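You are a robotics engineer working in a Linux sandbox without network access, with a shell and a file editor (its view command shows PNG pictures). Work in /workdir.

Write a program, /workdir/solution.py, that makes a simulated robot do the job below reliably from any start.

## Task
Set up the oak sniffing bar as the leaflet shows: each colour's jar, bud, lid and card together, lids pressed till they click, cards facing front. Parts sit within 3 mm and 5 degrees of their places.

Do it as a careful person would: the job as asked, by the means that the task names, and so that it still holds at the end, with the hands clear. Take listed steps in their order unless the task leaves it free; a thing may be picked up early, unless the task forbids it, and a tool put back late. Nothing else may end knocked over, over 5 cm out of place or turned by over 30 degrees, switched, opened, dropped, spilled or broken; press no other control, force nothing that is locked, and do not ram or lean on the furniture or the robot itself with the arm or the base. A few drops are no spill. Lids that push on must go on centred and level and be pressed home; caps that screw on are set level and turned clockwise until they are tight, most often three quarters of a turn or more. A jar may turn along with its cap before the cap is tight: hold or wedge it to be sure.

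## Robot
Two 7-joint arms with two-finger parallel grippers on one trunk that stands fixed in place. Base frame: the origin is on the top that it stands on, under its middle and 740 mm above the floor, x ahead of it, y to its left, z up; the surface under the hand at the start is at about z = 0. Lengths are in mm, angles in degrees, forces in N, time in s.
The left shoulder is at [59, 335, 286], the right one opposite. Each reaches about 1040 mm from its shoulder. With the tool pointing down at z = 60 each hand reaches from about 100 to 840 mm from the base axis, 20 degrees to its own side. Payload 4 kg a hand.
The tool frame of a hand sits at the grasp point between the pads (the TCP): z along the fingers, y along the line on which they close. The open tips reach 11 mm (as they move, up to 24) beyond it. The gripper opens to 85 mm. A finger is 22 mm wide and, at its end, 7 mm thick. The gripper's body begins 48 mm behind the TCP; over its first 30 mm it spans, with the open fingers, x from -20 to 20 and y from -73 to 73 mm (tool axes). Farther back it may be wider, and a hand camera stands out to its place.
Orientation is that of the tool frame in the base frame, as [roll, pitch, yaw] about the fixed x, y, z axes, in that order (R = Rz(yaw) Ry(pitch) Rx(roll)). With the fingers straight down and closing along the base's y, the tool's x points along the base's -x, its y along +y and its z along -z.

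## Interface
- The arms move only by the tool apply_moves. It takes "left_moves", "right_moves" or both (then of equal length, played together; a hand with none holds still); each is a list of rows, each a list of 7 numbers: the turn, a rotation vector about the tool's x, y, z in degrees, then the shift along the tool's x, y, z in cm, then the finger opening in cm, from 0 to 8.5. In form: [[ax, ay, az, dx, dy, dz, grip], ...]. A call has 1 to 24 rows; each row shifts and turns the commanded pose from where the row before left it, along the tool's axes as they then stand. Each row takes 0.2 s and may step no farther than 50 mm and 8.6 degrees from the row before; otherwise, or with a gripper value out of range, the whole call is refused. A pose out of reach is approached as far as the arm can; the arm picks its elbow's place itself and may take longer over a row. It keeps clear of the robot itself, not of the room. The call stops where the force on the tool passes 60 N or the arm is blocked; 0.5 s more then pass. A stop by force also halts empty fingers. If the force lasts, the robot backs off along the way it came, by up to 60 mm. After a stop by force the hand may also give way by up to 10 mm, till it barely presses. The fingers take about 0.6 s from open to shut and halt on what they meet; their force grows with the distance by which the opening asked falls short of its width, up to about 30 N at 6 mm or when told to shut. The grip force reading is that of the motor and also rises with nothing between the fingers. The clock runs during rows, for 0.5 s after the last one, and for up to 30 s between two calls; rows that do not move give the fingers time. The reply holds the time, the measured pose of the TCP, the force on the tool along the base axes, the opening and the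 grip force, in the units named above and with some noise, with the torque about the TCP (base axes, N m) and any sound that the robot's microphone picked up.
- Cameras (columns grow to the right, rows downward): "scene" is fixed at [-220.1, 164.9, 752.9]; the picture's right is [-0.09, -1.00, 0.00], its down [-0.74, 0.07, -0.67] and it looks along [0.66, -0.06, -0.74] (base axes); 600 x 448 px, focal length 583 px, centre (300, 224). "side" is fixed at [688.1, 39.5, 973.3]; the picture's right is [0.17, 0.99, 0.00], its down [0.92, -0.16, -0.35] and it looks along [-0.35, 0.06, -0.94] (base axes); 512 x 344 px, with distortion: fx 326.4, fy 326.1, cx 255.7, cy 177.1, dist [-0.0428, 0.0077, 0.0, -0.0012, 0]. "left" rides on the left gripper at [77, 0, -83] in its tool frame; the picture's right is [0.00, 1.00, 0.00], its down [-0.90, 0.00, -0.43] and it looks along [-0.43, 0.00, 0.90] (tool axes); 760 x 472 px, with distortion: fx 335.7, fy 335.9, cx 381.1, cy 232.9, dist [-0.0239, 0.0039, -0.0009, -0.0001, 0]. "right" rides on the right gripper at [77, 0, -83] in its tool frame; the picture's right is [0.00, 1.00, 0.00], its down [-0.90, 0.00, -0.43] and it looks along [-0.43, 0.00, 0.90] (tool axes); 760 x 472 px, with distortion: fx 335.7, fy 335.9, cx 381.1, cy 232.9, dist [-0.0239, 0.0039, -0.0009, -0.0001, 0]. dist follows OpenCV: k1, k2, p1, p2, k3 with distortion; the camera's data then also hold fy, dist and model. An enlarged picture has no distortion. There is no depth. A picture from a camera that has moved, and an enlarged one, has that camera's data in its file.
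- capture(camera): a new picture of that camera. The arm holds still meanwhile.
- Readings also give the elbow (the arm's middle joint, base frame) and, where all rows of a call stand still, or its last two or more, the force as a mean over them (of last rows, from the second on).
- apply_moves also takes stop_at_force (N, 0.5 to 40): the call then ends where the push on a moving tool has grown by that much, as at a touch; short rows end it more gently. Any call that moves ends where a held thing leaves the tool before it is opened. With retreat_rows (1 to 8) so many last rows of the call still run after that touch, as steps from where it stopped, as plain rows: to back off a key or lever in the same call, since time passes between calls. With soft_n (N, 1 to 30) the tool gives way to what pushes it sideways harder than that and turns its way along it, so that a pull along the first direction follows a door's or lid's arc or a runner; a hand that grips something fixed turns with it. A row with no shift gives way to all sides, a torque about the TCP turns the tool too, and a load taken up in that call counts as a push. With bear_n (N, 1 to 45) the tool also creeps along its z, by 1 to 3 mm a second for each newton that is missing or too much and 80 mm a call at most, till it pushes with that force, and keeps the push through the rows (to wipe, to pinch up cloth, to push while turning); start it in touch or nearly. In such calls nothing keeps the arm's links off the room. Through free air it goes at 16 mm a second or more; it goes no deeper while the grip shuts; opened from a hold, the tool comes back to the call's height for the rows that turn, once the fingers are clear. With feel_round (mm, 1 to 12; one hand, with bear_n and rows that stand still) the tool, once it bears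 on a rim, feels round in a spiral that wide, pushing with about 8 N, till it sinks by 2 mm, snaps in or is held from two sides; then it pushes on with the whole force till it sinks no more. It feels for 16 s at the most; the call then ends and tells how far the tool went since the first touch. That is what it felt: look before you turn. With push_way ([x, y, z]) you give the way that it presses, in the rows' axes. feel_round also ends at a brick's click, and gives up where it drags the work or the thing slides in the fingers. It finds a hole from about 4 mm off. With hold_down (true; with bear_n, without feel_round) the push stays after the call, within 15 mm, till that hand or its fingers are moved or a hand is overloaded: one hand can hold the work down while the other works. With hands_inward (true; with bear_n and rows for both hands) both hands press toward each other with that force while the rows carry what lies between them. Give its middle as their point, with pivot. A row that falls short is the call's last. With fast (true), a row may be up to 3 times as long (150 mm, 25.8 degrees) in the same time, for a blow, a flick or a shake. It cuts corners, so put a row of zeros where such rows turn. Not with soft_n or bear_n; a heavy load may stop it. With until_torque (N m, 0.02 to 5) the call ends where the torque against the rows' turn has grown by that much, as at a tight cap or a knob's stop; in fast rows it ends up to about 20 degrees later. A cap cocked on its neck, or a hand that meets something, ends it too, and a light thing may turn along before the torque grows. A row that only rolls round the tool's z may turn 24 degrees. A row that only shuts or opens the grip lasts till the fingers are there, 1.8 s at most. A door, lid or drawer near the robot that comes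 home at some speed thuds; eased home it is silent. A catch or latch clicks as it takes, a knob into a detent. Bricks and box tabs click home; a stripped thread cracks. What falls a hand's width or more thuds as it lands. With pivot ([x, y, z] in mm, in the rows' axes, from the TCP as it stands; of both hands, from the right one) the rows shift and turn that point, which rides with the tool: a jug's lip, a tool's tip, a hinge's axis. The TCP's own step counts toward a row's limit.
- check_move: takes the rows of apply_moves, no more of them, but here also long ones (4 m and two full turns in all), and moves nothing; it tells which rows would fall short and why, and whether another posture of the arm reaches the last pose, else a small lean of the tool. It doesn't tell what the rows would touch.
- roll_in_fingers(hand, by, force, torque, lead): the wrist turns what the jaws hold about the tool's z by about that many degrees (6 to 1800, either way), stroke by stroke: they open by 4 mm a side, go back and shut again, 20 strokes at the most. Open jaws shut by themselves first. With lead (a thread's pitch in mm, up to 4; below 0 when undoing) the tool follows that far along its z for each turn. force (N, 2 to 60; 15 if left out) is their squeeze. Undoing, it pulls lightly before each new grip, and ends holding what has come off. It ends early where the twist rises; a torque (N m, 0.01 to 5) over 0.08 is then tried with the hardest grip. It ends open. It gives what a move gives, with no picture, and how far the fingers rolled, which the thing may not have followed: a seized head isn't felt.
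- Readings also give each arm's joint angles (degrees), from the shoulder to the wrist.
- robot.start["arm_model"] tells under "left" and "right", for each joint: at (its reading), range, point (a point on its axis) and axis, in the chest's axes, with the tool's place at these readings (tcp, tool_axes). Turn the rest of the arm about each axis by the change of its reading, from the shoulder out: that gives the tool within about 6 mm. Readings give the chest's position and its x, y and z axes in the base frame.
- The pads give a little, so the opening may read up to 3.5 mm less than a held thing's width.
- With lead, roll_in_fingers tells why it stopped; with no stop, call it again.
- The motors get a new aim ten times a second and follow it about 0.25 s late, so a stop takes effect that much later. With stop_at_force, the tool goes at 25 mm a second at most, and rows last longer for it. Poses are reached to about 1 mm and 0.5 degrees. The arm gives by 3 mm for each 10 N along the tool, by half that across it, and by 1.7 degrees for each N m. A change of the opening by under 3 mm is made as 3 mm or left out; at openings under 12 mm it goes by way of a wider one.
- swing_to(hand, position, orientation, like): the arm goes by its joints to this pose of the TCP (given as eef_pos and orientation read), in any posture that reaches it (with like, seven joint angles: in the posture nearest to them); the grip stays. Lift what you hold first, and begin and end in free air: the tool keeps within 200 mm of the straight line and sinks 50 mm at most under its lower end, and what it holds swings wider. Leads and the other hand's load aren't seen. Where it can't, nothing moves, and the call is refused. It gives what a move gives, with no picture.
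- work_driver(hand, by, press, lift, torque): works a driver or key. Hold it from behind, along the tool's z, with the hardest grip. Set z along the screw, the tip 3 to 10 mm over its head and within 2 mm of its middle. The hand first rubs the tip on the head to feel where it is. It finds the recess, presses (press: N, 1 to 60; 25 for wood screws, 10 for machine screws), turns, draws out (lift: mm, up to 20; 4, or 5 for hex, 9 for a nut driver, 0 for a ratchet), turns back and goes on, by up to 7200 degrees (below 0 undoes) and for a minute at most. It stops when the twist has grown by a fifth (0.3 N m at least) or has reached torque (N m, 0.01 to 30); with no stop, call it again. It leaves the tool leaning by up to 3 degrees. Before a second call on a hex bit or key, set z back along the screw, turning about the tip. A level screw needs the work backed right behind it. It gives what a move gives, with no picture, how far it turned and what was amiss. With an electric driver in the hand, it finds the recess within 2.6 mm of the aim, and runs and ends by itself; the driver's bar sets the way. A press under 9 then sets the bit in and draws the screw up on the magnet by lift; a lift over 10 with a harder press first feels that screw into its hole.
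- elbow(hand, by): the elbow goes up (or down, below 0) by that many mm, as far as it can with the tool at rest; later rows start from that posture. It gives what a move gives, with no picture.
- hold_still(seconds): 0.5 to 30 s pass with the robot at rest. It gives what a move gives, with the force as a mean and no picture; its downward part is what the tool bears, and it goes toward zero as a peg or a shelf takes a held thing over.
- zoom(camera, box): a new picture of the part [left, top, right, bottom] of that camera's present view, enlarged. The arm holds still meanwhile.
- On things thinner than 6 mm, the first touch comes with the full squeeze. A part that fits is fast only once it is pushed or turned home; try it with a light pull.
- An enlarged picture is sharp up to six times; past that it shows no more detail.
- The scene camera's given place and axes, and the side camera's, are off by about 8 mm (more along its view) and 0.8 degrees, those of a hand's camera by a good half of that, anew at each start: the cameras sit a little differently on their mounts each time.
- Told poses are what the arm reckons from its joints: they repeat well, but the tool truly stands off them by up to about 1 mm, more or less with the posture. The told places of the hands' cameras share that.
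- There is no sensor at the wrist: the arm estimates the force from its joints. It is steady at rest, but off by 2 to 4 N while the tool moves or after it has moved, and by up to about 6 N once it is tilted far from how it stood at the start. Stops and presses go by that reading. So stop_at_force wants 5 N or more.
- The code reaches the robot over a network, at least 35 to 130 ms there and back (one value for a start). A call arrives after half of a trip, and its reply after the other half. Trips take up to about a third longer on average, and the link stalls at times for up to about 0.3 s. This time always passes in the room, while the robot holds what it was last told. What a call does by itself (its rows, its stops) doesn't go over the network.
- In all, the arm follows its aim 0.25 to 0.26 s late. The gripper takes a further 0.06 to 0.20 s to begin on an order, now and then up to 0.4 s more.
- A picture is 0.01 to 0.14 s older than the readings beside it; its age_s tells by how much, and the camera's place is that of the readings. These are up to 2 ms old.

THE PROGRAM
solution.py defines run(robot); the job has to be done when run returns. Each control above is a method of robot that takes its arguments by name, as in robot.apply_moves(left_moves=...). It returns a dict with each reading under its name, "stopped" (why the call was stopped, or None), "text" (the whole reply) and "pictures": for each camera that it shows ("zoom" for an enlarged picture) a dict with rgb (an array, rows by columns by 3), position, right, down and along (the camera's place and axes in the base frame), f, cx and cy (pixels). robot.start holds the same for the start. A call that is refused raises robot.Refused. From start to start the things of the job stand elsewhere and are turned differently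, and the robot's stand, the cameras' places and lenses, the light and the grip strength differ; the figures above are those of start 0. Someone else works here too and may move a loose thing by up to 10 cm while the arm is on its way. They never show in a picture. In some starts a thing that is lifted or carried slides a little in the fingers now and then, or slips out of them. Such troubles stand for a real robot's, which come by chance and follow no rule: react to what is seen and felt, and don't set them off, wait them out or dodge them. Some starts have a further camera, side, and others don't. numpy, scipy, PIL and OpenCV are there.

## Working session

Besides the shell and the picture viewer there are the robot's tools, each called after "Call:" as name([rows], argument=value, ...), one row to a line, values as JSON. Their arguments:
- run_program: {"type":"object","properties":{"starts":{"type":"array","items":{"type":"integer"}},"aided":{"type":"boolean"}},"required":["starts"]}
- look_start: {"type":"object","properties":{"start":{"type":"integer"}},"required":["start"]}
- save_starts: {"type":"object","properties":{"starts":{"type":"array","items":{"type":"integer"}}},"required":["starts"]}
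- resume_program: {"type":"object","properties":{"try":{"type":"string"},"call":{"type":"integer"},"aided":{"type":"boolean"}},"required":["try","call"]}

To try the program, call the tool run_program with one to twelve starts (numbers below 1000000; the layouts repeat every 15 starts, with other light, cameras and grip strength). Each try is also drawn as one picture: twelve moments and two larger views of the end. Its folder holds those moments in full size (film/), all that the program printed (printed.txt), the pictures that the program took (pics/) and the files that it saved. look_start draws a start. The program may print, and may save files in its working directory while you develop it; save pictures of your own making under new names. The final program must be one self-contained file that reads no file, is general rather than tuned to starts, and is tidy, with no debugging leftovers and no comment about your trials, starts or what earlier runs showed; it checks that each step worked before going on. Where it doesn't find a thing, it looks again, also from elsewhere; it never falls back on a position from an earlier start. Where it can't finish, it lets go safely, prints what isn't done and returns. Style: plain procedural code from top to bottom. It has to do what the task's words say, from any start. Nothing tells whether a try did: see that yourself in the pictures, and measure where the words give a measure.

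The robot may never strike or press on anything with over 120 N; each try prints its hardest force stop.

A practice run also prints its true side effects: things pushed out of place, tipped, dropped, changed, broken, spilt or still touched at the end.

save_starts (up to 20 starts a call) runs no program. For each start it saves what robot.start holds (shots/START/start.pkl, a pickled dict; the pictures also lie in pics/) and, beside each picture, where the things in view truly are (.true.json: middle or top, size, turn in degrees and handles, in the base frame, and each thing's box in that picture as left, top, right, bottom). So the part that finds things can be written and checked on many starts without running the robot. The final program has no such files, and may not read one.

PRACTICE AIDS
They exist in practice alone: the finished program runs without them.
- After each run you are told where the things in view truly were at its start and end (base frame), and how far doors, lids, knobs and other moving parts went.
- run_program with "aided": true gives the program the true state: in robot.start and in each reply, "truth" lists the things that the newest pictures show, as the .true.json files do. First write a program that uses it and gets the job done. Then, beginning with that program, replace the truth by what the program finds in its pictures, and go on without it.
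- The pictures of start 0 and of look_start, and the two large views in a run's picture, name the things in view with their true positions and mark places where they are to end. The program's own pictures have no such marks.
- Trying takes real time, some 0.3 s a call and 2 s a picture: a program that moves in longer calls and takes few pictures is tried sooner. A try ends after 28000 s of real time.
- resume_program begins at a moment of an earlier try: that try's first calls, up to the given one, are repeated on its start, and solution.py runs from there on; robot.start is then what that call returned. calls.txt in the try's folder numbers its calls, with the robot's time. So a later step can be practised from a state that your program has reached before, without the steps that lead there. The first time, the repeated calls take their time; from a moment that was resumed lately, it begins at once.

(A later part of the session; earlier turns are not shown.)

Call:
resume_program(try="100_start78", call=430, aided=true)

```text
start 78: the program ran to its end; ended at 1166 s after 405 calls; force stops 1, the hardest at 60 N; side effects: none; picture: runs/103_start78/film.png
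truly, at the start (base frame, mm): oak jar bar middle [302.0, -53.0, 14.0], turned -64.0 degrees; green sniffing jar middle [-6.0, 116.0, 26.0], turned -29.0 degrees; green bud middle [336.0, -415.0, 14.0], turned 14.0 degrees; green name card middle [528.0, -175.0, 63.0], turned -9.0 degrees; orange sniffing jar middle [136.0, 130.0, 26.0], turned -39.0 degrees; orange bud middle [297.0, -327.0, 14.0], turned 28.0 degrees; orange name card middle [534.0, -138.0, 63.0], turned -9.0 degrees; purple sniffing jar middle [93.0, -53.0, 26.0], turned -45.0 degrees; purple bud middle [316.0, -371.0, 14.0], turned 42.0 degrees; purple name card middle [522.0, -213.0, 63.0], turned -9.0 degrees; green lens lid middle [297.0, 169.0, 8.0], turned -51.0 degrees; orange lens lid middle [53.0, 188.0, 8.0], turned -53.0 degrees; purple lens lid middle [150.0, 260.0, 8.0], turned -56.0 degrees; leaflet middle [509.0, 195.0, 133.0], turned -49.0 degrees; card holder middle [528.0, -177.0, 13.0], turned -9.0 degrees; sample tray middle [316.0, -371.0, 4.0], turned -66.0 degrees
truly, at the end (base frame, mm): oak jar bar middle [302.0, -53.0, 14.0], turned -64.0 degrees; green sniffing jar middle [252.0, 28.0, 41.0], turned 62.0 degrees; green bud middle [260.0, 31.0, 45.0], turned -65.0 degrees; green name card middle [528.0, -175.0, 63.0], turned -9.0 degrees; orange sniffing jar middle [295.0, -58.0, 41.0], turned -102.0 degrees; orange bud middle [290.0, -59.0, 45.0], turned -64.0 degrees; orange name card middle [534.0, -138.0, 63.0], turned -9.0 degrees; purple sniffing jar middle [339.0, -143.0, 41.0], turned -138.0 degrees; purple bud middle [342.0, -142.0, 45.0], turned -65.0 degrees; purple name card middle [522.0, -213.0, 63.0], turned -9.0 degrees; green lens lid middle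 [297.0, 169.0, 8.0], turned -51.0 degrees; orange lens lid middle [53.0, 188.0, 8.0], turned -53.0 degrees; purple lens lid middle [150.0, 260.0, 8.0], turned -56.0 degrees; card holder middle [528.0, -177.0, 13.0], turned -9.0 degrees; sample tray middle [316.0, -372.0, 4.0], turned -66.0 degrees; leaflet middle [509.0, 195.0, 133.0], turned -49.0 degrees
(15, 0, 2, 4.5, 0) g -7.7 y0 F0>-2,-2 -> 3.5 y0 t60>0 OK | o -5.8 y0 F1>-0,1 -> 5.4 y0 t120>60 OK
(15, 2, 2, 4.5, 1) o -7.7 y-1 F2>1,-0 -> -8.1 y-8 t60>60 | p -7.6 y-1 F0>-3,-2 -> 3.1 y-1 t0>60 OK
(15, 3.5, 2, 4.5, 2) p -7.2 y-1 F1>-3,-2 -> -7.6 y-1 t0>0 | g -6.6 y0 F-0>-1,-2 -> -6.2 y0 t60>60
(20, 1, 2, 6, 1) g -8.6 y0 F-0>-2,-4 -> -9.0 y-1 t0>0 | o -4.9 y0 F1>-2,1 -> -4.4 y1 t60>60
(20, 3, 2, 6, 2) o -7.7 y-1 F-0>-1,2 -> 2.2 y-1 t60>120 OK | p -3.6 y0 F-0>-1,1 -> -4.9 y-1 t60>60
(15, 2, 3, 4.5, 0) p -6.7 y0 F-1>-2,-4 -> -6.2 y-1 t0>0 | g -6.6 y0 F1>-2,-1 -> -7.1 y-1 t60>60
(15, -2, 2, 4.5, 0) g -7.3 y0 F1>1,0 -> 3.9 y0 t0>60 OK | o -5.8 y0 F2>-3,1 -> 5.4 y0 t60>0 OK

405 1164.9
```

```bash
cd /workdir && ls dev && wc -l dev/p*.py && cat dev/final.sh dev/mk.sh
```

```text
b10.sh
base0.py
c1.py
cam.py
consts.txt
e084.txt
e097.txt
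e1.py
e2.py
e3.py
e4.py
e5.py
e6.py
e7.py
e8.py
e9.py
final.sh
geo1.pkl
geo1.py
go.py
hook.py
judge.py
lay.py
m1.png
m2.png
mk.sh
mkres.py
mont.py
off.py
old
old2
old3
old4
old5
old6
old7
p1_head.py
p2_move.py
p3a_view.py
p3b_find.py
p3c_fit.py
p3d_look.py
p4_steps.py
pinches.py
restore.py
spy.py
stub.py
sub.py
t1.py
t10.py
t11.py
t12.pkl
t12.py
t13.py
t14.py
t15.py
t16.pkl
t16.py
t17.py
t18.py
t19.pkl
t19.py
t2.py
t20.py
t21.py
t22.py
t23.pkl
t23.py
t24.py
t25.py
t26.pkl
t26.py
t27.py
t28.py
t29.py
t3.py
t30.py
t4.py
t5.py
t6.py
t7.pkl
t7.py
t8.py
t9.py
x1.py
x10.py
x11.py
x12.py
x13.py
x14.py
x2.py
x3.py
x4.py
x5.py
x6.py
x7.py
x8.py
x9.py
  146 dev/p1_head.py
  259 dev/p2_move.py
   53 dev/p3a_view.py
  113 dev/p3b_find.py
  119 dev/p3c_fit.py
  271 dev/p3d_look.py
  417 dev/p4_steps.py
   10 dev/pinches.py
 1388 total
cd /workdir; cat dev/p[1-4]*.py > solution.py; python3 -c "import solution"
cd /workdir; cat dev/p[1-4]*.py dev/hook.py dev/spy.py > solution.py; python -c "import solution"
```

```bash
cd /workdir && cat dev/p1_head.py dev/p2_move.py
```

```text
"""Sets up the oak sniffing bar in the leaflet's order: jars, buds, lids, cards.

Lengths are in mm and angles in degrees. A pose is [x, y, z, yaw, pitch, roll] in the base frame.
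A thing's pose is that of the middle of its underside; its front faces its own -y, a bud's narrow end its +x.
A hand's pose is that of its TCP, with z up along the wrist, y along the closing line and the camera towards -x.
"""
from contextlib import suppress
from types import SimpleNamespace

import cv2
import numpy as np
from scipy.optimize import least_squares
from scipy.spatial.transform import Rotation

COLOURS = ("green", "orange", "purple")
SIDE = {"left": 1, "right": -1}
HAND_TO_TOOL = np.diag([-1.0, 1.0, -1.0])
SHOULDER_X, SHOULDER_Y, WRIST_LENGTH = 60, 330, 309

BAR_TOP, STATION_PITCH, JAR_RIM, TRAY_FLOOR, TRAY_RIM, CARD_IN_HOLDER = 26, 96, 67, 4, 8, 5
SEATS = {"jar": (-8, 15), "bud": (-8, 35), "lid": (-8, 61), "card": (42, 15)}
ROUND = ("jar", "lid")

# The kind "flat" is a card that has fallen over. Its length lies along x; face down, its colour is "bright".
WIDTH = {"jar": 50, "bud": 12, "lid": 56, "card": 3, "flat": 70}
HEIGHT = {"jar": 52, "bud": 19, "lid": 16, "card": 115, "flat": 3}
TIP_HEIGHT = {"jar": 25, "bud": 3, "lid": 3, "card": 88, "flat": -3}
OPEN = {"jar": 68, "bud": 31, "lid": 72, "card": 22, "flat": 82}
ENTRY = {"jar": 11, "bud": 32, "lid": 6, "card": 11}

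# Grips on a bud: height of the fingertips, widest and narrowest opening. Only the first fits deep into a jar.
BY_SHOULDERS, BY_SIDES = (16.8, 13.5, 10), (7.5, 21.6, 19.8)

# How far the shut fingers can move inside a jar, along the hand's x and y.
ROOM_IN_JAR = 4.5, 7.2

# The turn of a bud's lumpy outline, seen from above, against its long axis.
BUD_OUTLINE_SKEW = -1

# Solids: pose of the middle, half sizes, and the radius by which the outline is rounded outwards.
SHAPES = {
    "jar": [((0, 0, 26, 0, 0, 0), (0, 0, 26), 25)],
    "bud": [((0, 0, 10, 0, 0, 0), (6, 0, 10), 11)],
    "lid": [((0, 0, 8, 0, 0, 0), (0, 0, 8), 28)],
    "card": [((0, 0, 58, 0, 0, 0), (35, 3, 58), 0)],
    "flat": [((0, 0, 2, 0, 0, 0), (58, 35, 2), 0)],
    "bar": [((0, 0, 13, 0, 0, 0), (150, 62, 14), 0)],
    "holder": [((0, 0, 13, 0, 0, 0), (46, 50, 13), 0)],
    "leaflet": [((0, -29, 133, 0, 0, -27), (210, 4, 149), 8), ((0, 67, 133, 0, 0, 12.5), (210, 4, 136), 8),
                ((0, 20, 50, 0, 0, 0), (210, 70, 50), 0)],
    "robot": [((0, 0, 30, 0, 0, 0), (0, 0, 30), 50), ((-20, 0, 80, 0, 0, 0), (90, 28, 32), 0),
              ((-70, 0, 405, 0, -15, 0), (0, 0, 320), 24),
              ((60, 330, 170, 0, 0, 0), (0, 0, 170), 52), ((60, -330, 170, 0, 0, 0), (0, 0, 170), 52)],
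}

# The pose of the leaflet's sloping face, with x across and y up the sheet.
LEAFLET_FACE = np.array([0, -96.5, 0, 0, 0, 63])

# Tints: range of hue, range of saturation, least brightness, and the mix of red, green and blue that marks an edge.
TINTS = {
    "green": ((67, 143), (0.25, 2), 0.12, (-1, 1.3, -0.3)),
    "orange": ((-9, 26), (0.45, 2), 0.12, (1, -1, 0)),
    "purple": ((240, 296), (0.25, 2), 0.12, (0.2, -1.2, 1)),
    "oak": ((25, 41), (0.42, 2), 0.12, (1, 0, -1)),
    "amber": ((12, 40), (0.6, 2), 0.12, (1, 0, -1)),
    "white": ((-9, 369), (-1, 0.42), 0.25, (0, 0, 1)),
    "bright": ((-9, 369), (-1, 0.25), 1.2, (0, 0, 1)),
}
BUD_TINTS = {"green": "green", "orange": "amber", "purple": "purple"}

# The search for a thing: the grid and the turns on which it begins, and the score that counts as a find.
SEARCH = {"bar": (9, range(0, 360, 6), 0.6), "leaflet": (12, range(0, 360, 6), 0.6),
          "holder": (8, range(0, 180, 12), 0.5), "jar": (5, range(1), 0.68), "lid": (4, range(1), 0.8),
          "bud": (3, range(0, 180, 20), 0.84), "card": (4, range(0, 360, 6), 0.75),
          "flat": (5, range(0, 360, 9), 0.3)}

# Poses of the left hand from which to look over the table; the right hand mirrors them.
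LOOKOUTS = [(260, 170, 430, 170), (450, 170, 430, 0)]
MORE_LOOKOUTS = [(430, 330, 430, 90), (600, 120, 430, -110), (330, 60, 430, -80)]

# How many points of its edges must agree with a picture for a thing to count as measured.
AGREEING = {"bar": 55, "jar": 24, "lid": 40, "card": 65}

S = SimpleNamespace()


class Trouble(Exception):
    """A step did not work out."""


# ---------------------------------------------------------------- geometry

def pose(*values):
    return np.array(list(values) + [0] * (6 - len(values)), float)


def axes(p):
    return Rotation.from_euler("ZYX", p[3:], degrees=True).as_matrix()


def pose_of(position, rotation):
    return np.r_[position, Rotation.from_matrix(rotation).as_euler("ZYX", degrees=True)]


def to_world(p, points):
    return np.asarray(points, float) @ axes(p).T + p[:3]


def to_local(p, points):
    return (np.asarray(points, float) - p[:3]) @ axes(p)


def compose(p, q):
    return pose_of(to_world(p, q[:3]), axes(p) @ axes(q))


def inverse(p):
    return pose_of(to_local(p, [0, 0, 0]), axes(p).T)


def raised(p, height):
    return p + pose(0, 0, height)


def wrap(angle):
    return (angle + 180) % 360 - 180


def lattice(xs, ys, zs):
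    return np.stack(np.meshgrid(xs, ys, zs, indexing="ij"), -1).reshape(-1, 3).astype(float)


def circle(radius, z, count=24):
    a = np.arange(count) * 2 * np.pi / count
    return np.c_[radius * np.cos(a), radius * np.sin(a), np.full(count, z)]


def station(colour):
    return (COLOURS.index(colour) - 1) * STATION_PITCH


def seat(kind, colour):
    """Where a part belongs, by the bar's latest pose."""
    return compose(S.places["bar", None], pose(station(colour), *SEATS[kind]))


# ---------------------------------------------------------------- moving

def command(name, **arguments):
    try:
        reply = getattr(S.robot, name)(**arguments)
    except S.robot.Refused as refusal:
        raise Trouble(f"{name} was refused: {refusal}")
    if "left_eef_pos" in reply:
        S.readings = reply
    S.clicks += "snap" in str(reply.get("heard"))
    return reply


def reading(hand, name):
    return S.readings[f"{hand}_{name}"]


def hand_pose(hand):
    tool = Rotation.from_euler("xyz", reading(hand, "orientation"), degrees=True).as_matrix()
    return pose_of(reading(hand, "eef_pos"), tool @ HAND_TO_TOOL)


def between(start, goals, step, turn):
    """Poses from start through the goals, no farther apart than step and turn."""
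    poses = [start]
    for goal in goals:
        change = goal - poses[-1]
        count = int(max(np.linalg.norm(change[:3]) / step, np.abs(change[3:]).sum() / turn)) + 1
        poses += list(np.linspace(poses[-1], goal, count + 1)[1:])
    return poses


def rows_along(hand, goals, step, turn):
    poses = between(hand_pose(hand), goals, step, turn)
    rows = []
    for a, b in zip(poses, poses[1:]):
        tool = axes(a) @ HAND_TO_TOOL
        spin = Rotation.from_matrix(tool.T @ axes(b) @ HAND_TO_TOOL).as_rotvec(degrees=True)
        rows.append(np.r_[spin, (b - a)[:3] @ tool / 10, S.opening[hand] / 10].tolist())
    return rows


def play(hand, rows, **options):
    for first in range(0, len(rows), 24):
        reply = command("apply_moves", **{hand + "_moves": rows[first:first + 24]}, **options)
        if reply["stopped"]:
            break
    return reply


def set_opening(hand, *openings):
    """Moves the fingers to each of the openings in turn."""
    S.opening[hand] = openings[-1]
    play(hand, [[0, 0, 0, 0, 0, 0, opening / 10] for opening in np.repeat(openings, 2).tolist()])


def shift(hand, goal, step=30, **options):
    """A straight move that turns the hand the short way round."""
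    now = hand_pose(hand)
    goal = pose(*goal[:3], now[3] + wrap(goal[3] - now[3]), *goal[4:])
    return play(hand, rows_along(hand, [goal], step, 6), **options)


def lift(hand, height, step=20):
    goal = raised(hand_pose(hand), height)
    if shift(hand, goal, step)["stopped"] and (S.load[hand] or shift(hand, goal, step)["stopped"]):
        raise Trouble("the hand lost its load or was stopped on its way up")


def lower(hand, z, force, step=4):
    """Goes straight down to z or to a touch; tells how far above z the hand stays."""
    now = hand_pose(hand)
    shift(hand, raised(now, z - now[2]), step, stop_at_force=force)
    return hand_pose(hand)[2] - z


def settle(hand, goal, point=(0, 0, 0), across=0.5, up=2):
    """Moves to a nearby pose until the given point of the hand is within so much of its place, or up to a touch."""
    for _ in range(5):
        error = to_world(hand_pose(hand), point) - to_world(goal, point)
        if np.hypot(*error[:2]) < across and abs(error[2]) < up and abs(wrap(hand_pose(hand)[3] - goal[3])) < 0.5:
            return
        if "force" in str(shift(hand, goal, 10, stop_at_force=12)["stopped"]):
            return


# ---------------------------------------------------------------- keeping clear

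def finger_reach(opening):
    """How far the fingertips reach below the TCP."""
    return np.sqrt(57 ** 2 - (opening / 2 - 6.3) ** 2) - 33


def hand_points(opening):
    """Points on the outside of the fingers, the gripper, its camera and the wrist."""
    tip, half = -finger_reach(opening), opening / 2
    outline = [(11, half, tip), (11, half + 7, tip), (11, half + 14, tip + 14), (14, half + 19, tip + 30),
               (18, half + 26, tip + 46), (20, 56 + opening / 5, 48), (20, 56 + opening / 5, 70)]
    parts = [lattice((-x, 0, x), (-y, y), [z]) for x, y, z in outline]
    parts += [lattice((-20, 20), (-30, 0, 30), [50]), lattice((-102, -80, -58), (-25, 0, 25), (60, 90, 125)),
              lattice([68], (-30, 0, 30), (90, 120, 150))]
    return np.vstack(parts + [circle(50, z, 12) for z in range(80, 340, 32)])


def load_points(hand):
    """Points on what the hand holds, in the hand's frame."""
    if S.load[hand] is None:
        return np.zeros((0, 3))
    kind, grasp = S.load[hand]
    middle, half, radius = SHAPES[kind][0]
    core = lattice(*[np.unique([-h, 0, h]) for h in half]) + middle[:3]
    return to_world(grasp, (core[:, None] + circle(radius, 0, 8)).reshape(-1, 3))


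def solids(ignore=()):
    things = {**S.places, **{part: seat(*part) for part in S.done}, ("robot", None): pose()}
    return [(compose(place, pose(*middle)), half, radius) for name, place in things.items() if name not in ignore
            for middle, half, radius in SHAPES[name[0]]]


def clearance(poses, points, obstacles):
    cloud = np.vstack([to_world(p, points) for p in poses])
    least = np.inf
    for middle, half, radius in obstacles:
        out = np.maximum(np.abs(to_local(middle, cloud)) - half, 0)
        least = min(least, np.hypot(np.maximum(np.hypot(out[:, 0], out[:, 1]) - radius, 0), out[:, 2]).min())
    return least


def polar(hand, point):
    """Distance and bearing from the hand's shoulder."""
    x, y = point[0] - SHOULDER_X, point[1] - SIDE[hand] * SHOULDER_Y
    return np.array([np.hypot(x, y), np.degrees(np.arctan2(y, x))])


def wrist_polar(hand, p):
    return polar(hand, to_world(p, (0, 0, WRIST_LENGTH)))


def unwrapped(hand, goal):
    """The goal with its yaw on the turn that keeps the arm's last joint in range, and that joint's angle there."""
    now = hand_pose(hand)
    swing = wrist_polar(hand, goal)[1] - wrist_polar(hand, now)[1]
    neutral = now[3] + swing + SIDE[hand] * reading(hand, "joint angles")[6]
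    twist = wrap(goal[3] - neutral)
    return pose(*goal[:3], neutral + twist, *goal[4:]), abs(twist)


def route(hand, goal, below=0):
    """Poses that lead up, round the shoulder and down to the goal, or None. The arm must also reach below it."""
    now, goal = hand_pose(hand), unwrapped(hand, goal)[0]
    points = np.vstack([hand_points(S.opening[hand]), load_points(hand)])
    lowest = 88 - min((points @ axes(p)[2]).min() for p in (now, goal))
    sweep = np.linspace(now, goal, 7)
    distance, bearing = np.linspace(polar(hand, now), polar(hand, goal), 7).T
    arc = sweep.copy()
    arc[:, 0] = SHOULDER_X + distance * np.cos(np.radians(bearing))
    arc[:, 1] = SIDE[hand] * SHOULDER_Y + distance * np.sin(np.radians(bearing))
    obstacles, tries = solids(), 0
    margin = min(18, clearance([raised(p, max(lowest - p[2], 0)) for p in (now, goal)], points, obstacles) - 1)
    for floor in lowest + np.array([0, -28, 25, 50, 90, 140, 210]):
        for way in (sweep.copy(), arc.copy()):
            way[:, 2] = np.maximum(way[:, 2], floor)
            if clearance(between(way[0], way[1:], 15, 10), points, obstacles) < max(margin, 4):
                continue
            rows = rows_along(hand, [*way, goal, raised(goal, -below)], 400, 90)
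            if "short" not in command("check_move", **{hand + "_moves": rows})["text"]:
                return [*way, goal]
            tries += 1
            if tries == 6:
                return None
    return None


def follow(hand, way):
    reply = play(hand, rows_along(hand, way + way[-1:], 40, 8))
    if reply["stopped"]:
        raise Trouble(reply["stopped"])
    now = hand_pose(hand)
    if np.linalg.norm(now[:3] - way[-1][:3]) > 12 or abs(wrap(now[3] - way[-1][3])) > 4:
        S.awkward.append((hand, way[-1]))
        raise Trouble("the arm fell short of its goal")


def travel(hand, goal):
    """Takes the hand to the goal if there is a clear way; tells whether it did."""
    use(hand)
    way = route(hand, goal)
    if way:
        follow(hand, way)
    return bool(way)


def unwind(hand):
    """Raises an arm and brings it into its elbow-up posture in front of its shoulder."""
    lift(hand, 430 - hand_pose(hand)[2], 40)
    command("swing_to", hand=hand, position=[400, SIDE[hand] * SHOULDER_Y, 430], orientation=[180, 0, 0],
            like=[0, 10, 0, 70, 0, 100, 0])


def park(hand):
    goal = pose(230, SIDE[hand] * 590, 450, 180 + SIDE[hand] * 57)
    way = route(hand, goal)
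    if not way:
        unwind(hand)
        way = route(hand, goal)
    if way:
        follow(hand, way)


def use(hand):
    """One arm works at a time; the other waits at its side."""
    if S.active != hand:
        park(S.active)
        S.active = hand


def usable_hands():
    """The hands that may go to work, the active one first."""
    return [S.active] if S.load[S.active] else sorted(SIDE, key=lambda hand: hand != S.active)


def failures_at(hand, p):
    """How often the hand was held up at much the same place and turn."""
    return sum(other == hand and np.hypot(*(p - q)[:2]) < 20 and abs(wrap(p[3] - q[3])) < 40 for other, q in S.awkward)


def choices(options, opening, above, ignore, hands):
    """Pairs of a hand and one of the poses, the roomiest and easiest first."""
    points, obstacles, ranked = hand_points(opening), solids(ignore), []
    for option in options:
        room = clearance([raised(option, z) for z in np.linspace(0, above, 6)], points, obstacles)
        for hand in hands:
            if room > 3 and 248 < wrist_polar(hand, option)[0] < 700:
                strain = max(unwrapped(hand, option)[1] - 100, 0) / 8 + abs(option[4]) / 2
                cost = strain + 60 / min(room, 20) + 6 * (hand != S.active) + 20 * failures_at(hand, option)
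                ranked.append((cost, hand, option))
    return [entry[1:] for entry in sorted(ranked, key=lambda entry: entry[0])]


def approach(options, opening, above, ignore, hands=None):
    """Takes a hand to so much above the best of the poses that it can reach; tells the hand and that pose."""
    hands = hands or usable_hands()
    for count in (8, 24, 90):
        best = choices(options, opening, above, ignore, hands)[:count]
        for hand, option in sorted(best, key=lambda choice: choice[0] != best[0][0]):
            use(hand)
            if S.load[hand] is None:
                S.opening[hand] = opening
            way = route(hand, raised(option, above), above)
            if way:
                follow(hand, way)
                return hand, option
        if best:
            with suppress(Trouble):
                unwind(S.active)
    raise Trouble("no hand finds a clear way there")
```

```bash
cd /workdir && cat dev/p4_steps.py
```

```text
# ---------------------------------------------------------------- taking a part

def tips_below(opening, pitch):
    """How far the lowest corner of the fingertips lies below the TCP."""
    return finger_reach(opening) * np.cos(np.radians(pitch)) + 11 * abs(np.sin(np.radians(pitch)))


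def grasps(kind, place):
    """Hand poses that hold a thing standing at this place."""
    turns = range(0, 360, 15) if kind in ROUND else (0, 180)
    height, along = TIP_HEIGHT[kind], (0, -20, 20) if kind == "flat" else (0,)
    tips = [pose(x, 0, max(height, min(height, 2.5) + 11 * abs(np.sin(np.radians(pitch)))), turn, pitch)
            for x in along for pitch in (0, 10, 20, 30, -10) for turn in turns]
    return [compose(compose(place, tip), pose(0, 0, finger_reach(WIDTH[kind]))) for tip in tips]


def holds(hand, kind):
    """Whether the fingers bear on a part; a bud is held too lightly for that to be felt on the way."""
    return kind == "bud" or abs(reading(hand, "finger_gap") - WIDTH[kind]) < 3 and reading(hand, "finger_force") > 0.3


def check_hold(hand):
    if not holds(hand, S.load[hand][0]):
        raise Trouble("it has slipped out of the fingers")


def reach_for(kind, colour):
    """Brings an open hand right over a part, following it if it was moved; tells the hand and the grip's pose."""
    part = kind, colour
    ignore = [(kind, other) for other in COLOURS] if kind in ("bud", "card") else [part]
    for _ in range(5):
        place = S.places[part]
        if kind != "flat" and abs(place[2] - BAR_TOP) < 5:
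            ignore = [part, ("bar", None), ("holder", None)]
        hands = [hand for hand in usable_hands() if kind == "flat" or polar(hand, seat(*part))[0] > 255]
        hand, goal = approach(grasps(kind, place), OPEN[kind], 90, ignore, hands)
        grasp, views = compose(inverse(goal), place), []
        for _ in range(2):
            views.append(look(hand))
            S.places[part] = spot(views[-1], kind, colour)
            if np.linalg.norm((S.places[part] - place)[:3]) > 12 or abs(wrap(S.places[part][3] - place[3])) > 20:
                break
            goal = compose(S.places[part], inverse(grasp))
            settle(hand, raised(goal, HEIGHT[kind] - TIP_HEIGHT[kind] + 16))
        else:
            if kind == "bud" and points_backwards(views[0], colour, S.places[part]):
                S.places[part][3] += 180
            return hand, goal
    raise Trouble("it does not stay in its place")


def feel_ground(hand, goal):
    """Lowers the open fingers on both sides of a bud until they touch; tells the height of what it lies on."""
    lower(hand, goal[2] - 14, 6, 3)
    ground = hand_pose(hand)[2] - tips_below(S.opening[hand], goal[4])
    return ground + TRAY_FLOOR - TRAY_RIM if abs(ground - TRAY_RIM) < 2 else ground


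def keeps_hold(hand):
    """Raises a pinched bud a little and waits; tells whether the fingers still bear on it."""
    shift(hand, raised(hand_pose(hand), 5), 3)
    command("hold_still", seconds=3)
    return reading(hand, "finger_force") > 0.45


def pinch(hand, ground):
    """Lines a bud up gently, and grips it a little tighter each time until it holds; tells the hand's pose.

    On its sloping shoulders the squeeze is hardly felt, so there it ends a few steps after the first touch.
    Once a bud has slipped out of that grip, buds are taken by their sides.
    """
    goal, (height, widest, narrowest), touches = hand_pose(hand), S.bud_grip, 0
    shift(hand, raised(goal, 4.5), 4)
    set_opening(hand, 28, 24.8, 27.2, 24, 27.2, 23.2, 26.4, 22.4, 26)
    lean = abs(goal[4]) / (12 if S.bud_grip == BY_SHOULDERS else 6)
    goal[2] = ground + height - lean + tips_below(widest, goal[4])
    settle(hand, goal, across=1, up=0.3)
    for opening in np.arange(widest, narrowest, -0.125):
        set_opening(hand, opening + 3.2, opening)
        touches += reading(hand, "finger_force") > 0.3 and S.bud_grip == BY_SHOULDERS
        if reading(hand, "finger_force") > 1.15 or touches > 4 or opening < narrowest + 0.13:
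            grip = hand_pose(hand)
            if keeps_hold(hand):
                return grip
            if S.bud_grip == BY_SHOULDERS:
                break
            shift(hand, goal, 2)
            set_opening(hand, 26)
            settle(hand, goal, across=1, up=0.3)
    S.bud_grip = BY_SIDES
    raise Trouble("it slips out of the fingers")


def fetch(kind, colour):
    """Picks a part up; tells with which hand."""
    hand, goal = reach_for(kind, colour)
    place = S.places[kind, colour]
    if kind == "bud":
        ground = feel_ground(hand, goal)
        if ground > place[2] + 7:
            S.awkward.append((hand, goal))
            raise Trouble("the fingers met something")
        if abs(ground - place[2]) > 2:
            place[2] = ground
            lift(hand, 30)
            hand, goal = reach_for(kind, colour)
            place, ground = S.places[kind, colour], feel_ground(hand, goal)
        place[2] = ground
        S.origin = pinch(hand, ground)
    else:
        if lower(hand, goal[2], 8) > 3:
            S.awkward.append((hand, goal))
            raise Trouble("the fingers met something")
        set_opening(hand, 0)
        if not holds(hand, kind):
            raise Trouble("the grip missed")
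        S.origin = hand_pose(hand)
    S.first_grasp = compose(inverse(S.origin), place)
    if kind in ("bud", "flat"):
        S.first_grasp[[1, 3]] = 0, 180 * round(S.first_grasp[3] / 180)
    S.load[hand] = kind, S.first_grasp
    del S.places[kind, colour]
    S.lifted.add((kind, colour))
    lift(hand, 40)
    check_hold(hand)
    return hand


def hand_over(giver, colour, face):
    """Passes a card that is held by its edges to the other hand, which takes it by its top; tells that hand."""
    taker = "left" if giver == "right" else "right"
    meeting = pose(380, 0, 380, 90 * SIDE[taker], -45)
    printed_side = meeting if face == colour else compose(meeting, pose(0, 0, 3, 0, 0, 180))
    for turn in (0, 180):
        offer = compose(compose(meeting, pose(0, 0, 0, turn)), inverse(S.load[giver][1]))
        settle(*approach([offer], WIDTH["flat"], 0, [], [giver]))
        check_hold(giver)
        S.active = taker
        unwind(taker)
        approach([compose(printed_side, pose(130, 0, 15, 0, 90))], 36, 0, [], [taker])
        views, ends = [look(taker)], (printed_side, compose(printed_side, pose(0, 0, 0, 180)))
        upright, upside_down = (refine(views, "flat", colour, end, (2, 5, 5, 1, 7, 2))[0] for end in ends)
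        if upright > max(upside_down, 0.6):
            break
    else:
        raise Trouble("its heading is not seen")
    place = fit(views, "flat", colour, printed_side, (3, 3, 3, 3, 6, 2), (14, 8, 4, 3, 2))[0]
    card = compose(place, pose(-HEIGHT["card"] / 2, 0, 1.5, -90, 0, -90))
    before = approach([compose(grip, pose(0, 0, 55)) for grip in grasps("card", card)[:2]], 36, 0, [], [taker])[1]
    settle(taker, before)
    grip = compose(before, pose(0, 0, -55))
    shift(taker, grip, 10, stop_at_force=8)
    set_opening(taker, 0)
    if not holds(taker, "card"):
        set_opening(taker, 36)
        shift(taker, before)
        raise Trouble("the other hand's grip missed")
    S.first_grasp = compose(inverse(grip), card)
    S.load[giver], S.load[taker] = None, ("card", S.first_grasp)
    S.origin = compose(pose(*S.origin[:2]), inverse(S.first_grasp))
    set_opening(giver, 85)
    shift(giver, compose(hand_pose(giver), pose(0, 0, 70)))
    park(giver)
    return taker


# ---------------------------------------------------------------- setting a part in

def aim(hand, kind, colour, height):
    """Brings the held part to so much above its seat, by pictures that show both; tells the hand's pose at the seat."""
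    for _ in range(5):
        check_hold(hand)
        view = look(hand)
        refit_bar(view)
        if kind != "bud":
            refit_load(view, colour)
        now, target = compose(hand_pose(hand), S.load[hand][1]), seat(kind, colour)
        if kind in ROUND:
            target[3] = now[3]
        elif kind == "bud":
            target[3] += 180 * round(wrap(now[3] - target[3]) / 180)
        goal = compose(target, inverse(S.load[hand][1]))
        error = raised(target, height) - now
        if np.hypot(*error[:2]) < 0.6 and abs(error[2]) < 3 and abs(wrap(error[3])) < 0.5:
            break
        settle(hand, raised(goal, height), S.load[hand][1][:3], 0.4)
    return goal


def carry(hand, kind, colour):
    """Takes the held part over its seat; a bud goes there end for end only if the arm cannot turn it the right way."""
    turns = range(0, 360, 15) if kind in ROUND else (0, 180) if kind == "bud" else (0,)
    options = [compose(seat(kind, colour) + pose(0, 0, 0, turn), inverse(S.load[hand][1])) for turn in turns]
    above, ignore = ENTRY[kind] + 45, [(other, colour) for other in SEATS]
    if kind == "bud" and choices(options[:1], WIDTH[kind], above, ignore, [hand]):
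        options = options[:1] if route(hand, raised(options[0], above), above) else options
    approach(options, WIDTH[kind], above, ignore, [hand])


def insert(hand, kind, colour):
    """Lowers the held part onto its seat, at last by feeling round for the way in; tells the hand's pose there."""
    for feel in (False, False, True, True, True):
        goal = aim(hand, kind, colour, ENTRY[kind] + 8)
        if lower(hand, goal[2] - 4, 8, 3) > 4 + ENTRY[kind] / 2 and feel:
            play(hand, [[0] * 7] * 2, bear_n=6, feel_round=3)
        check_hold(hand)
        if (left := hand_pose(hand)[2] - goal[2]) < ENTRY[kind] / 2:
            return raised(goal, left)
        lift(hand, 10)
    raise Trouble("it does not go in")


def insert_bud(hand, colour):
    """Lowers a bud to just above the jar's floor, or as far as the fingers fit in; tells the hand's pose there."""
    for _ in range(5):
        goal = raised(aim(hand, "bud", colour, ENTRY["bud"] + 8), 1.1)
        if S.bud_grip == BY_SIDES:
            goal[2] = JAR_RIM - 4.5 + tips_below(S.opening[hand], goal[4])
        if lower(hand, goal[2] + 2, 8, 3) < 4:
            return goal
        lift(hand, 10)
    raise Trouble("it does not go in")


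def let_go_of_bud(hand, grip):
    """The jar leaves the fingers little room to open, so they narrow again once they are off the bud."""
    settle(hand, grip, across=0.7, up=0.4)
    set_opening(hand, S.opening[hand] + 3.2)
    lift(hand, 3.5)
    set_opening(hand, S.opening[hand] - 3.2)


def let_go_of_card(hand, colour, grip, back):
    """Rests a card against the back of its slot with a slight lean, and eases the grip before it opens."""
    slot = seat("card", colour)
    leaning = compose(compose(slot, pose(0, back, 0, 0, 0, -1)), compose(inverse(slot), grip))
    shift(hand, raised(leaning, 3), 3)
    shift(hand, leaning, 1.5)
    set_opening(hand, 1.9)
    shift(hand, raised(leaning, -0.6), 1.5)
    set_opening(hand, 30)
    S.checked -= {("card", other) for other in COLOURS}


def put(hand, kind, colour):
    carry(hand, kind, colour)
    grip = insert_bud(hand, colour) if kind == "bud" else insert(hand, kind, colour)
    S.load[hand], S.places[kind, colour] = None, seat(kind, colour)
    if kind == "card":
        let_go_of_card(hand, colour, grip, 0.4)
    elif kind == "bud":
        let_go_of_bud(hand, grip)
    else:
        set_opening(hand, OPEN[kind])
    lift(hand, 60)


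def over_jar(colour, aside, height):
    """Upright poses of a shut hand, turned along the bar, with its fingertips so high above a jar's floor."""
    tips = pose(aside, 0, height + finger_reach(0))
    return [compose(seat("bud", colour) + pose(0, 0, 0, turn), tips) for turn in (0, 180)]


def slide_bud(colour, place, depth):
    """Bears lightly on a bud with the shut fingertips, and slides it from this place in its jar to the middle."""
    hand, goal = approach(over_jar(colour, 0, HEIGHT["bud"] - depth), 0, 45, [(other, colour) for other in SEATS])
    offset = pose(*axes(seat("bud", colour))[:2] @ place[:3])
    start = goal + offset / max(oval(place, *ROOM_IN_JAR), 1)
    settle(hand, raised(start, 20))
    if lower(hand, start[2] + 4, 6, 3) < 3:
        shift(hand, start, 0.7)
    else:
        start[2] = hand_pose(hand)[2]
    shift(hand, start - offset - pose(0, 0, 0, np.clip(place[3], -30, 30)), 1)
    lift(hand, 25, 5)


def centre_bud(colour):
    """Looks into a jar from above, and slides the bud, a little more firmly each time, until it lies in the middle."""
    for effort in np.linspace(0, 1, 10):
        view = look(approach(over_jar(colour, 55, 56), 0, 0, [])[0])
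        refit_bar(view)
        place = bud_in_jar(look_closer(view, seat("bud", colour)), colour)
        if np.hypot(*place[:2]) < 1.3 + 0.7 * effort and abs(place[3]) < 1.5 + 1.5 * effort:
            return S.checked.add(("bud", colour))
        slide_bud(colour, place, 1.4 + 1.5 * effort)
    raise Trouble("it does not stay in the middle of its jar")


def straighten(colour):
    """Looks at a card in its slot from the front, and stands it up anew for as long as it tips over."""
    hand, grip = approach(grasps("card", seat("card", colour)), 30, 45, [("card", colour)])
    grasp = compose(inverse(grip), seat("card", colour))
    for back in (0.8, 1.3, 0, 0.4) * 4:
        shift(hand, compose(compose(seat("card", colour), pose(0, -18, 40)), inverse(grasp)))
        view = look(hand)
        refit_bar(view)
        if abs(top_offset(view, colour)) < 4.6:
            return S.checked.add(("card", colour))
        grip = compose(seat("card", colour), inverse(grasp))
        settle(hand, raised(grip, 35))
        if lower(hand, grip[2], 8) > 3:
            raise Trouble("the fingers met something")
        set_opening(hand, 0)
        if not holds(hand, "card"):
            S.done.remove(("card", colour))
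            raise Trouble("it is not in its slot")
        let_go_of_card(hand, colour, raised(grip, hand_pose(hand)[2] - grip[2]), back)
        lift(hand, 40)
    raise Trouble("it does not stay upright")


def sits(view, kind, colour):
    """Tells whether a jar or a lid is in the middle of its seat."""
    place = measure(view, kind, colour, seat(kind, colour), 12)
    if place is None:
        raise Trouble("it is not seen in its seat")
    S.places[kind, colour] = place
    return np.hypot(*to_local(seat(kind, colour), place[:3])[:2]) < 2.3


def press(colour):
    """Presses a lid down with both fingertips, harder each time, until it clicks."""
    options = [seat("lid", colour) + pose(0, 0, 16 + finger_reach(38), turn) for turn in range(0, 360, 15)]
    hand, goal = approach(options, 38, 30, [(other, colour) for other in SEATS])
    refit_bar(look(hand))
    goal[:2] = seat("lid", colour)[:2]
    settle(hand, raised(goal, 8))
    if 1 < lower(hand, goal[2] - 3, 6, 2) < 6.5:
        for force in (15, 25, 35, 45):
            if S.clicks == 0:
                play(hand, [[0, 0, 0, 0, 0, 0, 3.8]] * 5, bear_n=force)
    lift(hand, 50)
    if S.clicks == 0:
        raise Trouble("it does not click")


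# ---------------------------------------------------------------- the job

def set_up(kind, colour):
    """Brings a part from where it is into its seat, and checks it there."""
    if (kind, colour) in S.places:
        hand = fetch(kind, colour)
    elif kind == "card" and (kind, colour) in S.lifted and (face := find_fallen(colour)):
        hand = hand_over(fetch("flat", face), colour, face)
    else:
        return find_again(kind, colour)
    S.clicks = 0
    put(hand, kind, colour)
    view = look(hand)
    refit_bar(view)
    if kind == "bud" and not holds_bud(view, colour):
        raise Trouble("it is not seen in its jar")
    if kind in ROUND and not sits(view, kind, colour):
        return
    if kind == "lid":
        press(colour)
    del S.places[kind, colour]
    S.done.add((kind, colour))
    if kind == "card":
        straighten(colour)


def free_hand():
    """Sets down what the hand still holds, if it can where it was taken from, opens the fingers and rises."""
    hand = next((hand for hand in SIDE if S.load[hand]), S.active)
    use(hand)
    if S.load[hand] and holds(hand, S.load[hand][0]):
        kind = S.load[hand][0]
        with suppress(Trouble):
            approach([S.origin], WIDTH[kind], 40, [("holder", None), *[("card", colour) for colour in COLOURS]], [hand])
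            settle(hand, raised(S.origin, 25))
        lower(hand, S.origin[2] + 2 * (kind == "bud"), 6, 3)
    if S.opening[hand] < OPEN["card"] or S.load[hand]:
        set_opening(hand, min(reading(hand, "finger_gap") + 18, 85))
    S.load[hand] = None
    lift(hand, 60)


def attempt(subject, step, *arguments):
    """Takes a step; after a trouble it says so and frees the hand. Tells whether the step went through."""
    try:
        step(*arguments)
        return True
    except Trouble as trouble:
        print(f"Trouble with the {subject}: {trouble}")
    with suppress(Trouble):
        free_hand()
    return False


def due(kind, colour):
    """Whether a part is still to be set up and what it rests in or covers is there."""
    needs = {"bud": "jar", "lid": "bud"}
    return (kind, colour) not in S.done and (kind not in needs or (needs[kind], colour) in S.done)


def run(robot):
    S.robot, S.readings, S.active, S.clicks, S.bud_grip = robot, robot.start, "right", 0, BY_SHOULDERS
    S.opening, S.load, S.mount = dict.fromkeys(SIDE, 85), dict.fromkeys(SIDE), dict.fromkeys(SIDE, pose())
    S.places, S.lifted, S.done, S.checked, S.awkward = {}, set(), set(), set(), []
    finish = {"bud": centre_bud, "card": straighten}
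    if any(attempt("survey", survey) for _ in range(3)):
        for kind in SEATS:
            for colour in np.repeat(COLOURS, 6).tolist() * 4:
                if due(kind, colour) and not attempt(f"{colour} {kind}", set_up, kind, colour):
                    S.places.pop((kind, colour), None)
            for colour in COLOURS * {"bud": 2, "card": 5}.get(kind, 0):
                if (kind, colour) in S.done - S.checked:
                    attempt(f"{colour} {kind}", finish[kind], colour)
    attempt("arm", park, S.active)
    for kind in SEATS:
        for colour in COLOURS:
            if (kind, colour) not in S.done:
                print(f"Not done: the {colour} {kind} is not set in")
            elif kind in finish and (kind, colour) not in S.checked:
                print(f"Not done: the {colour} {kind} is set in, but not seen to sit true")
```

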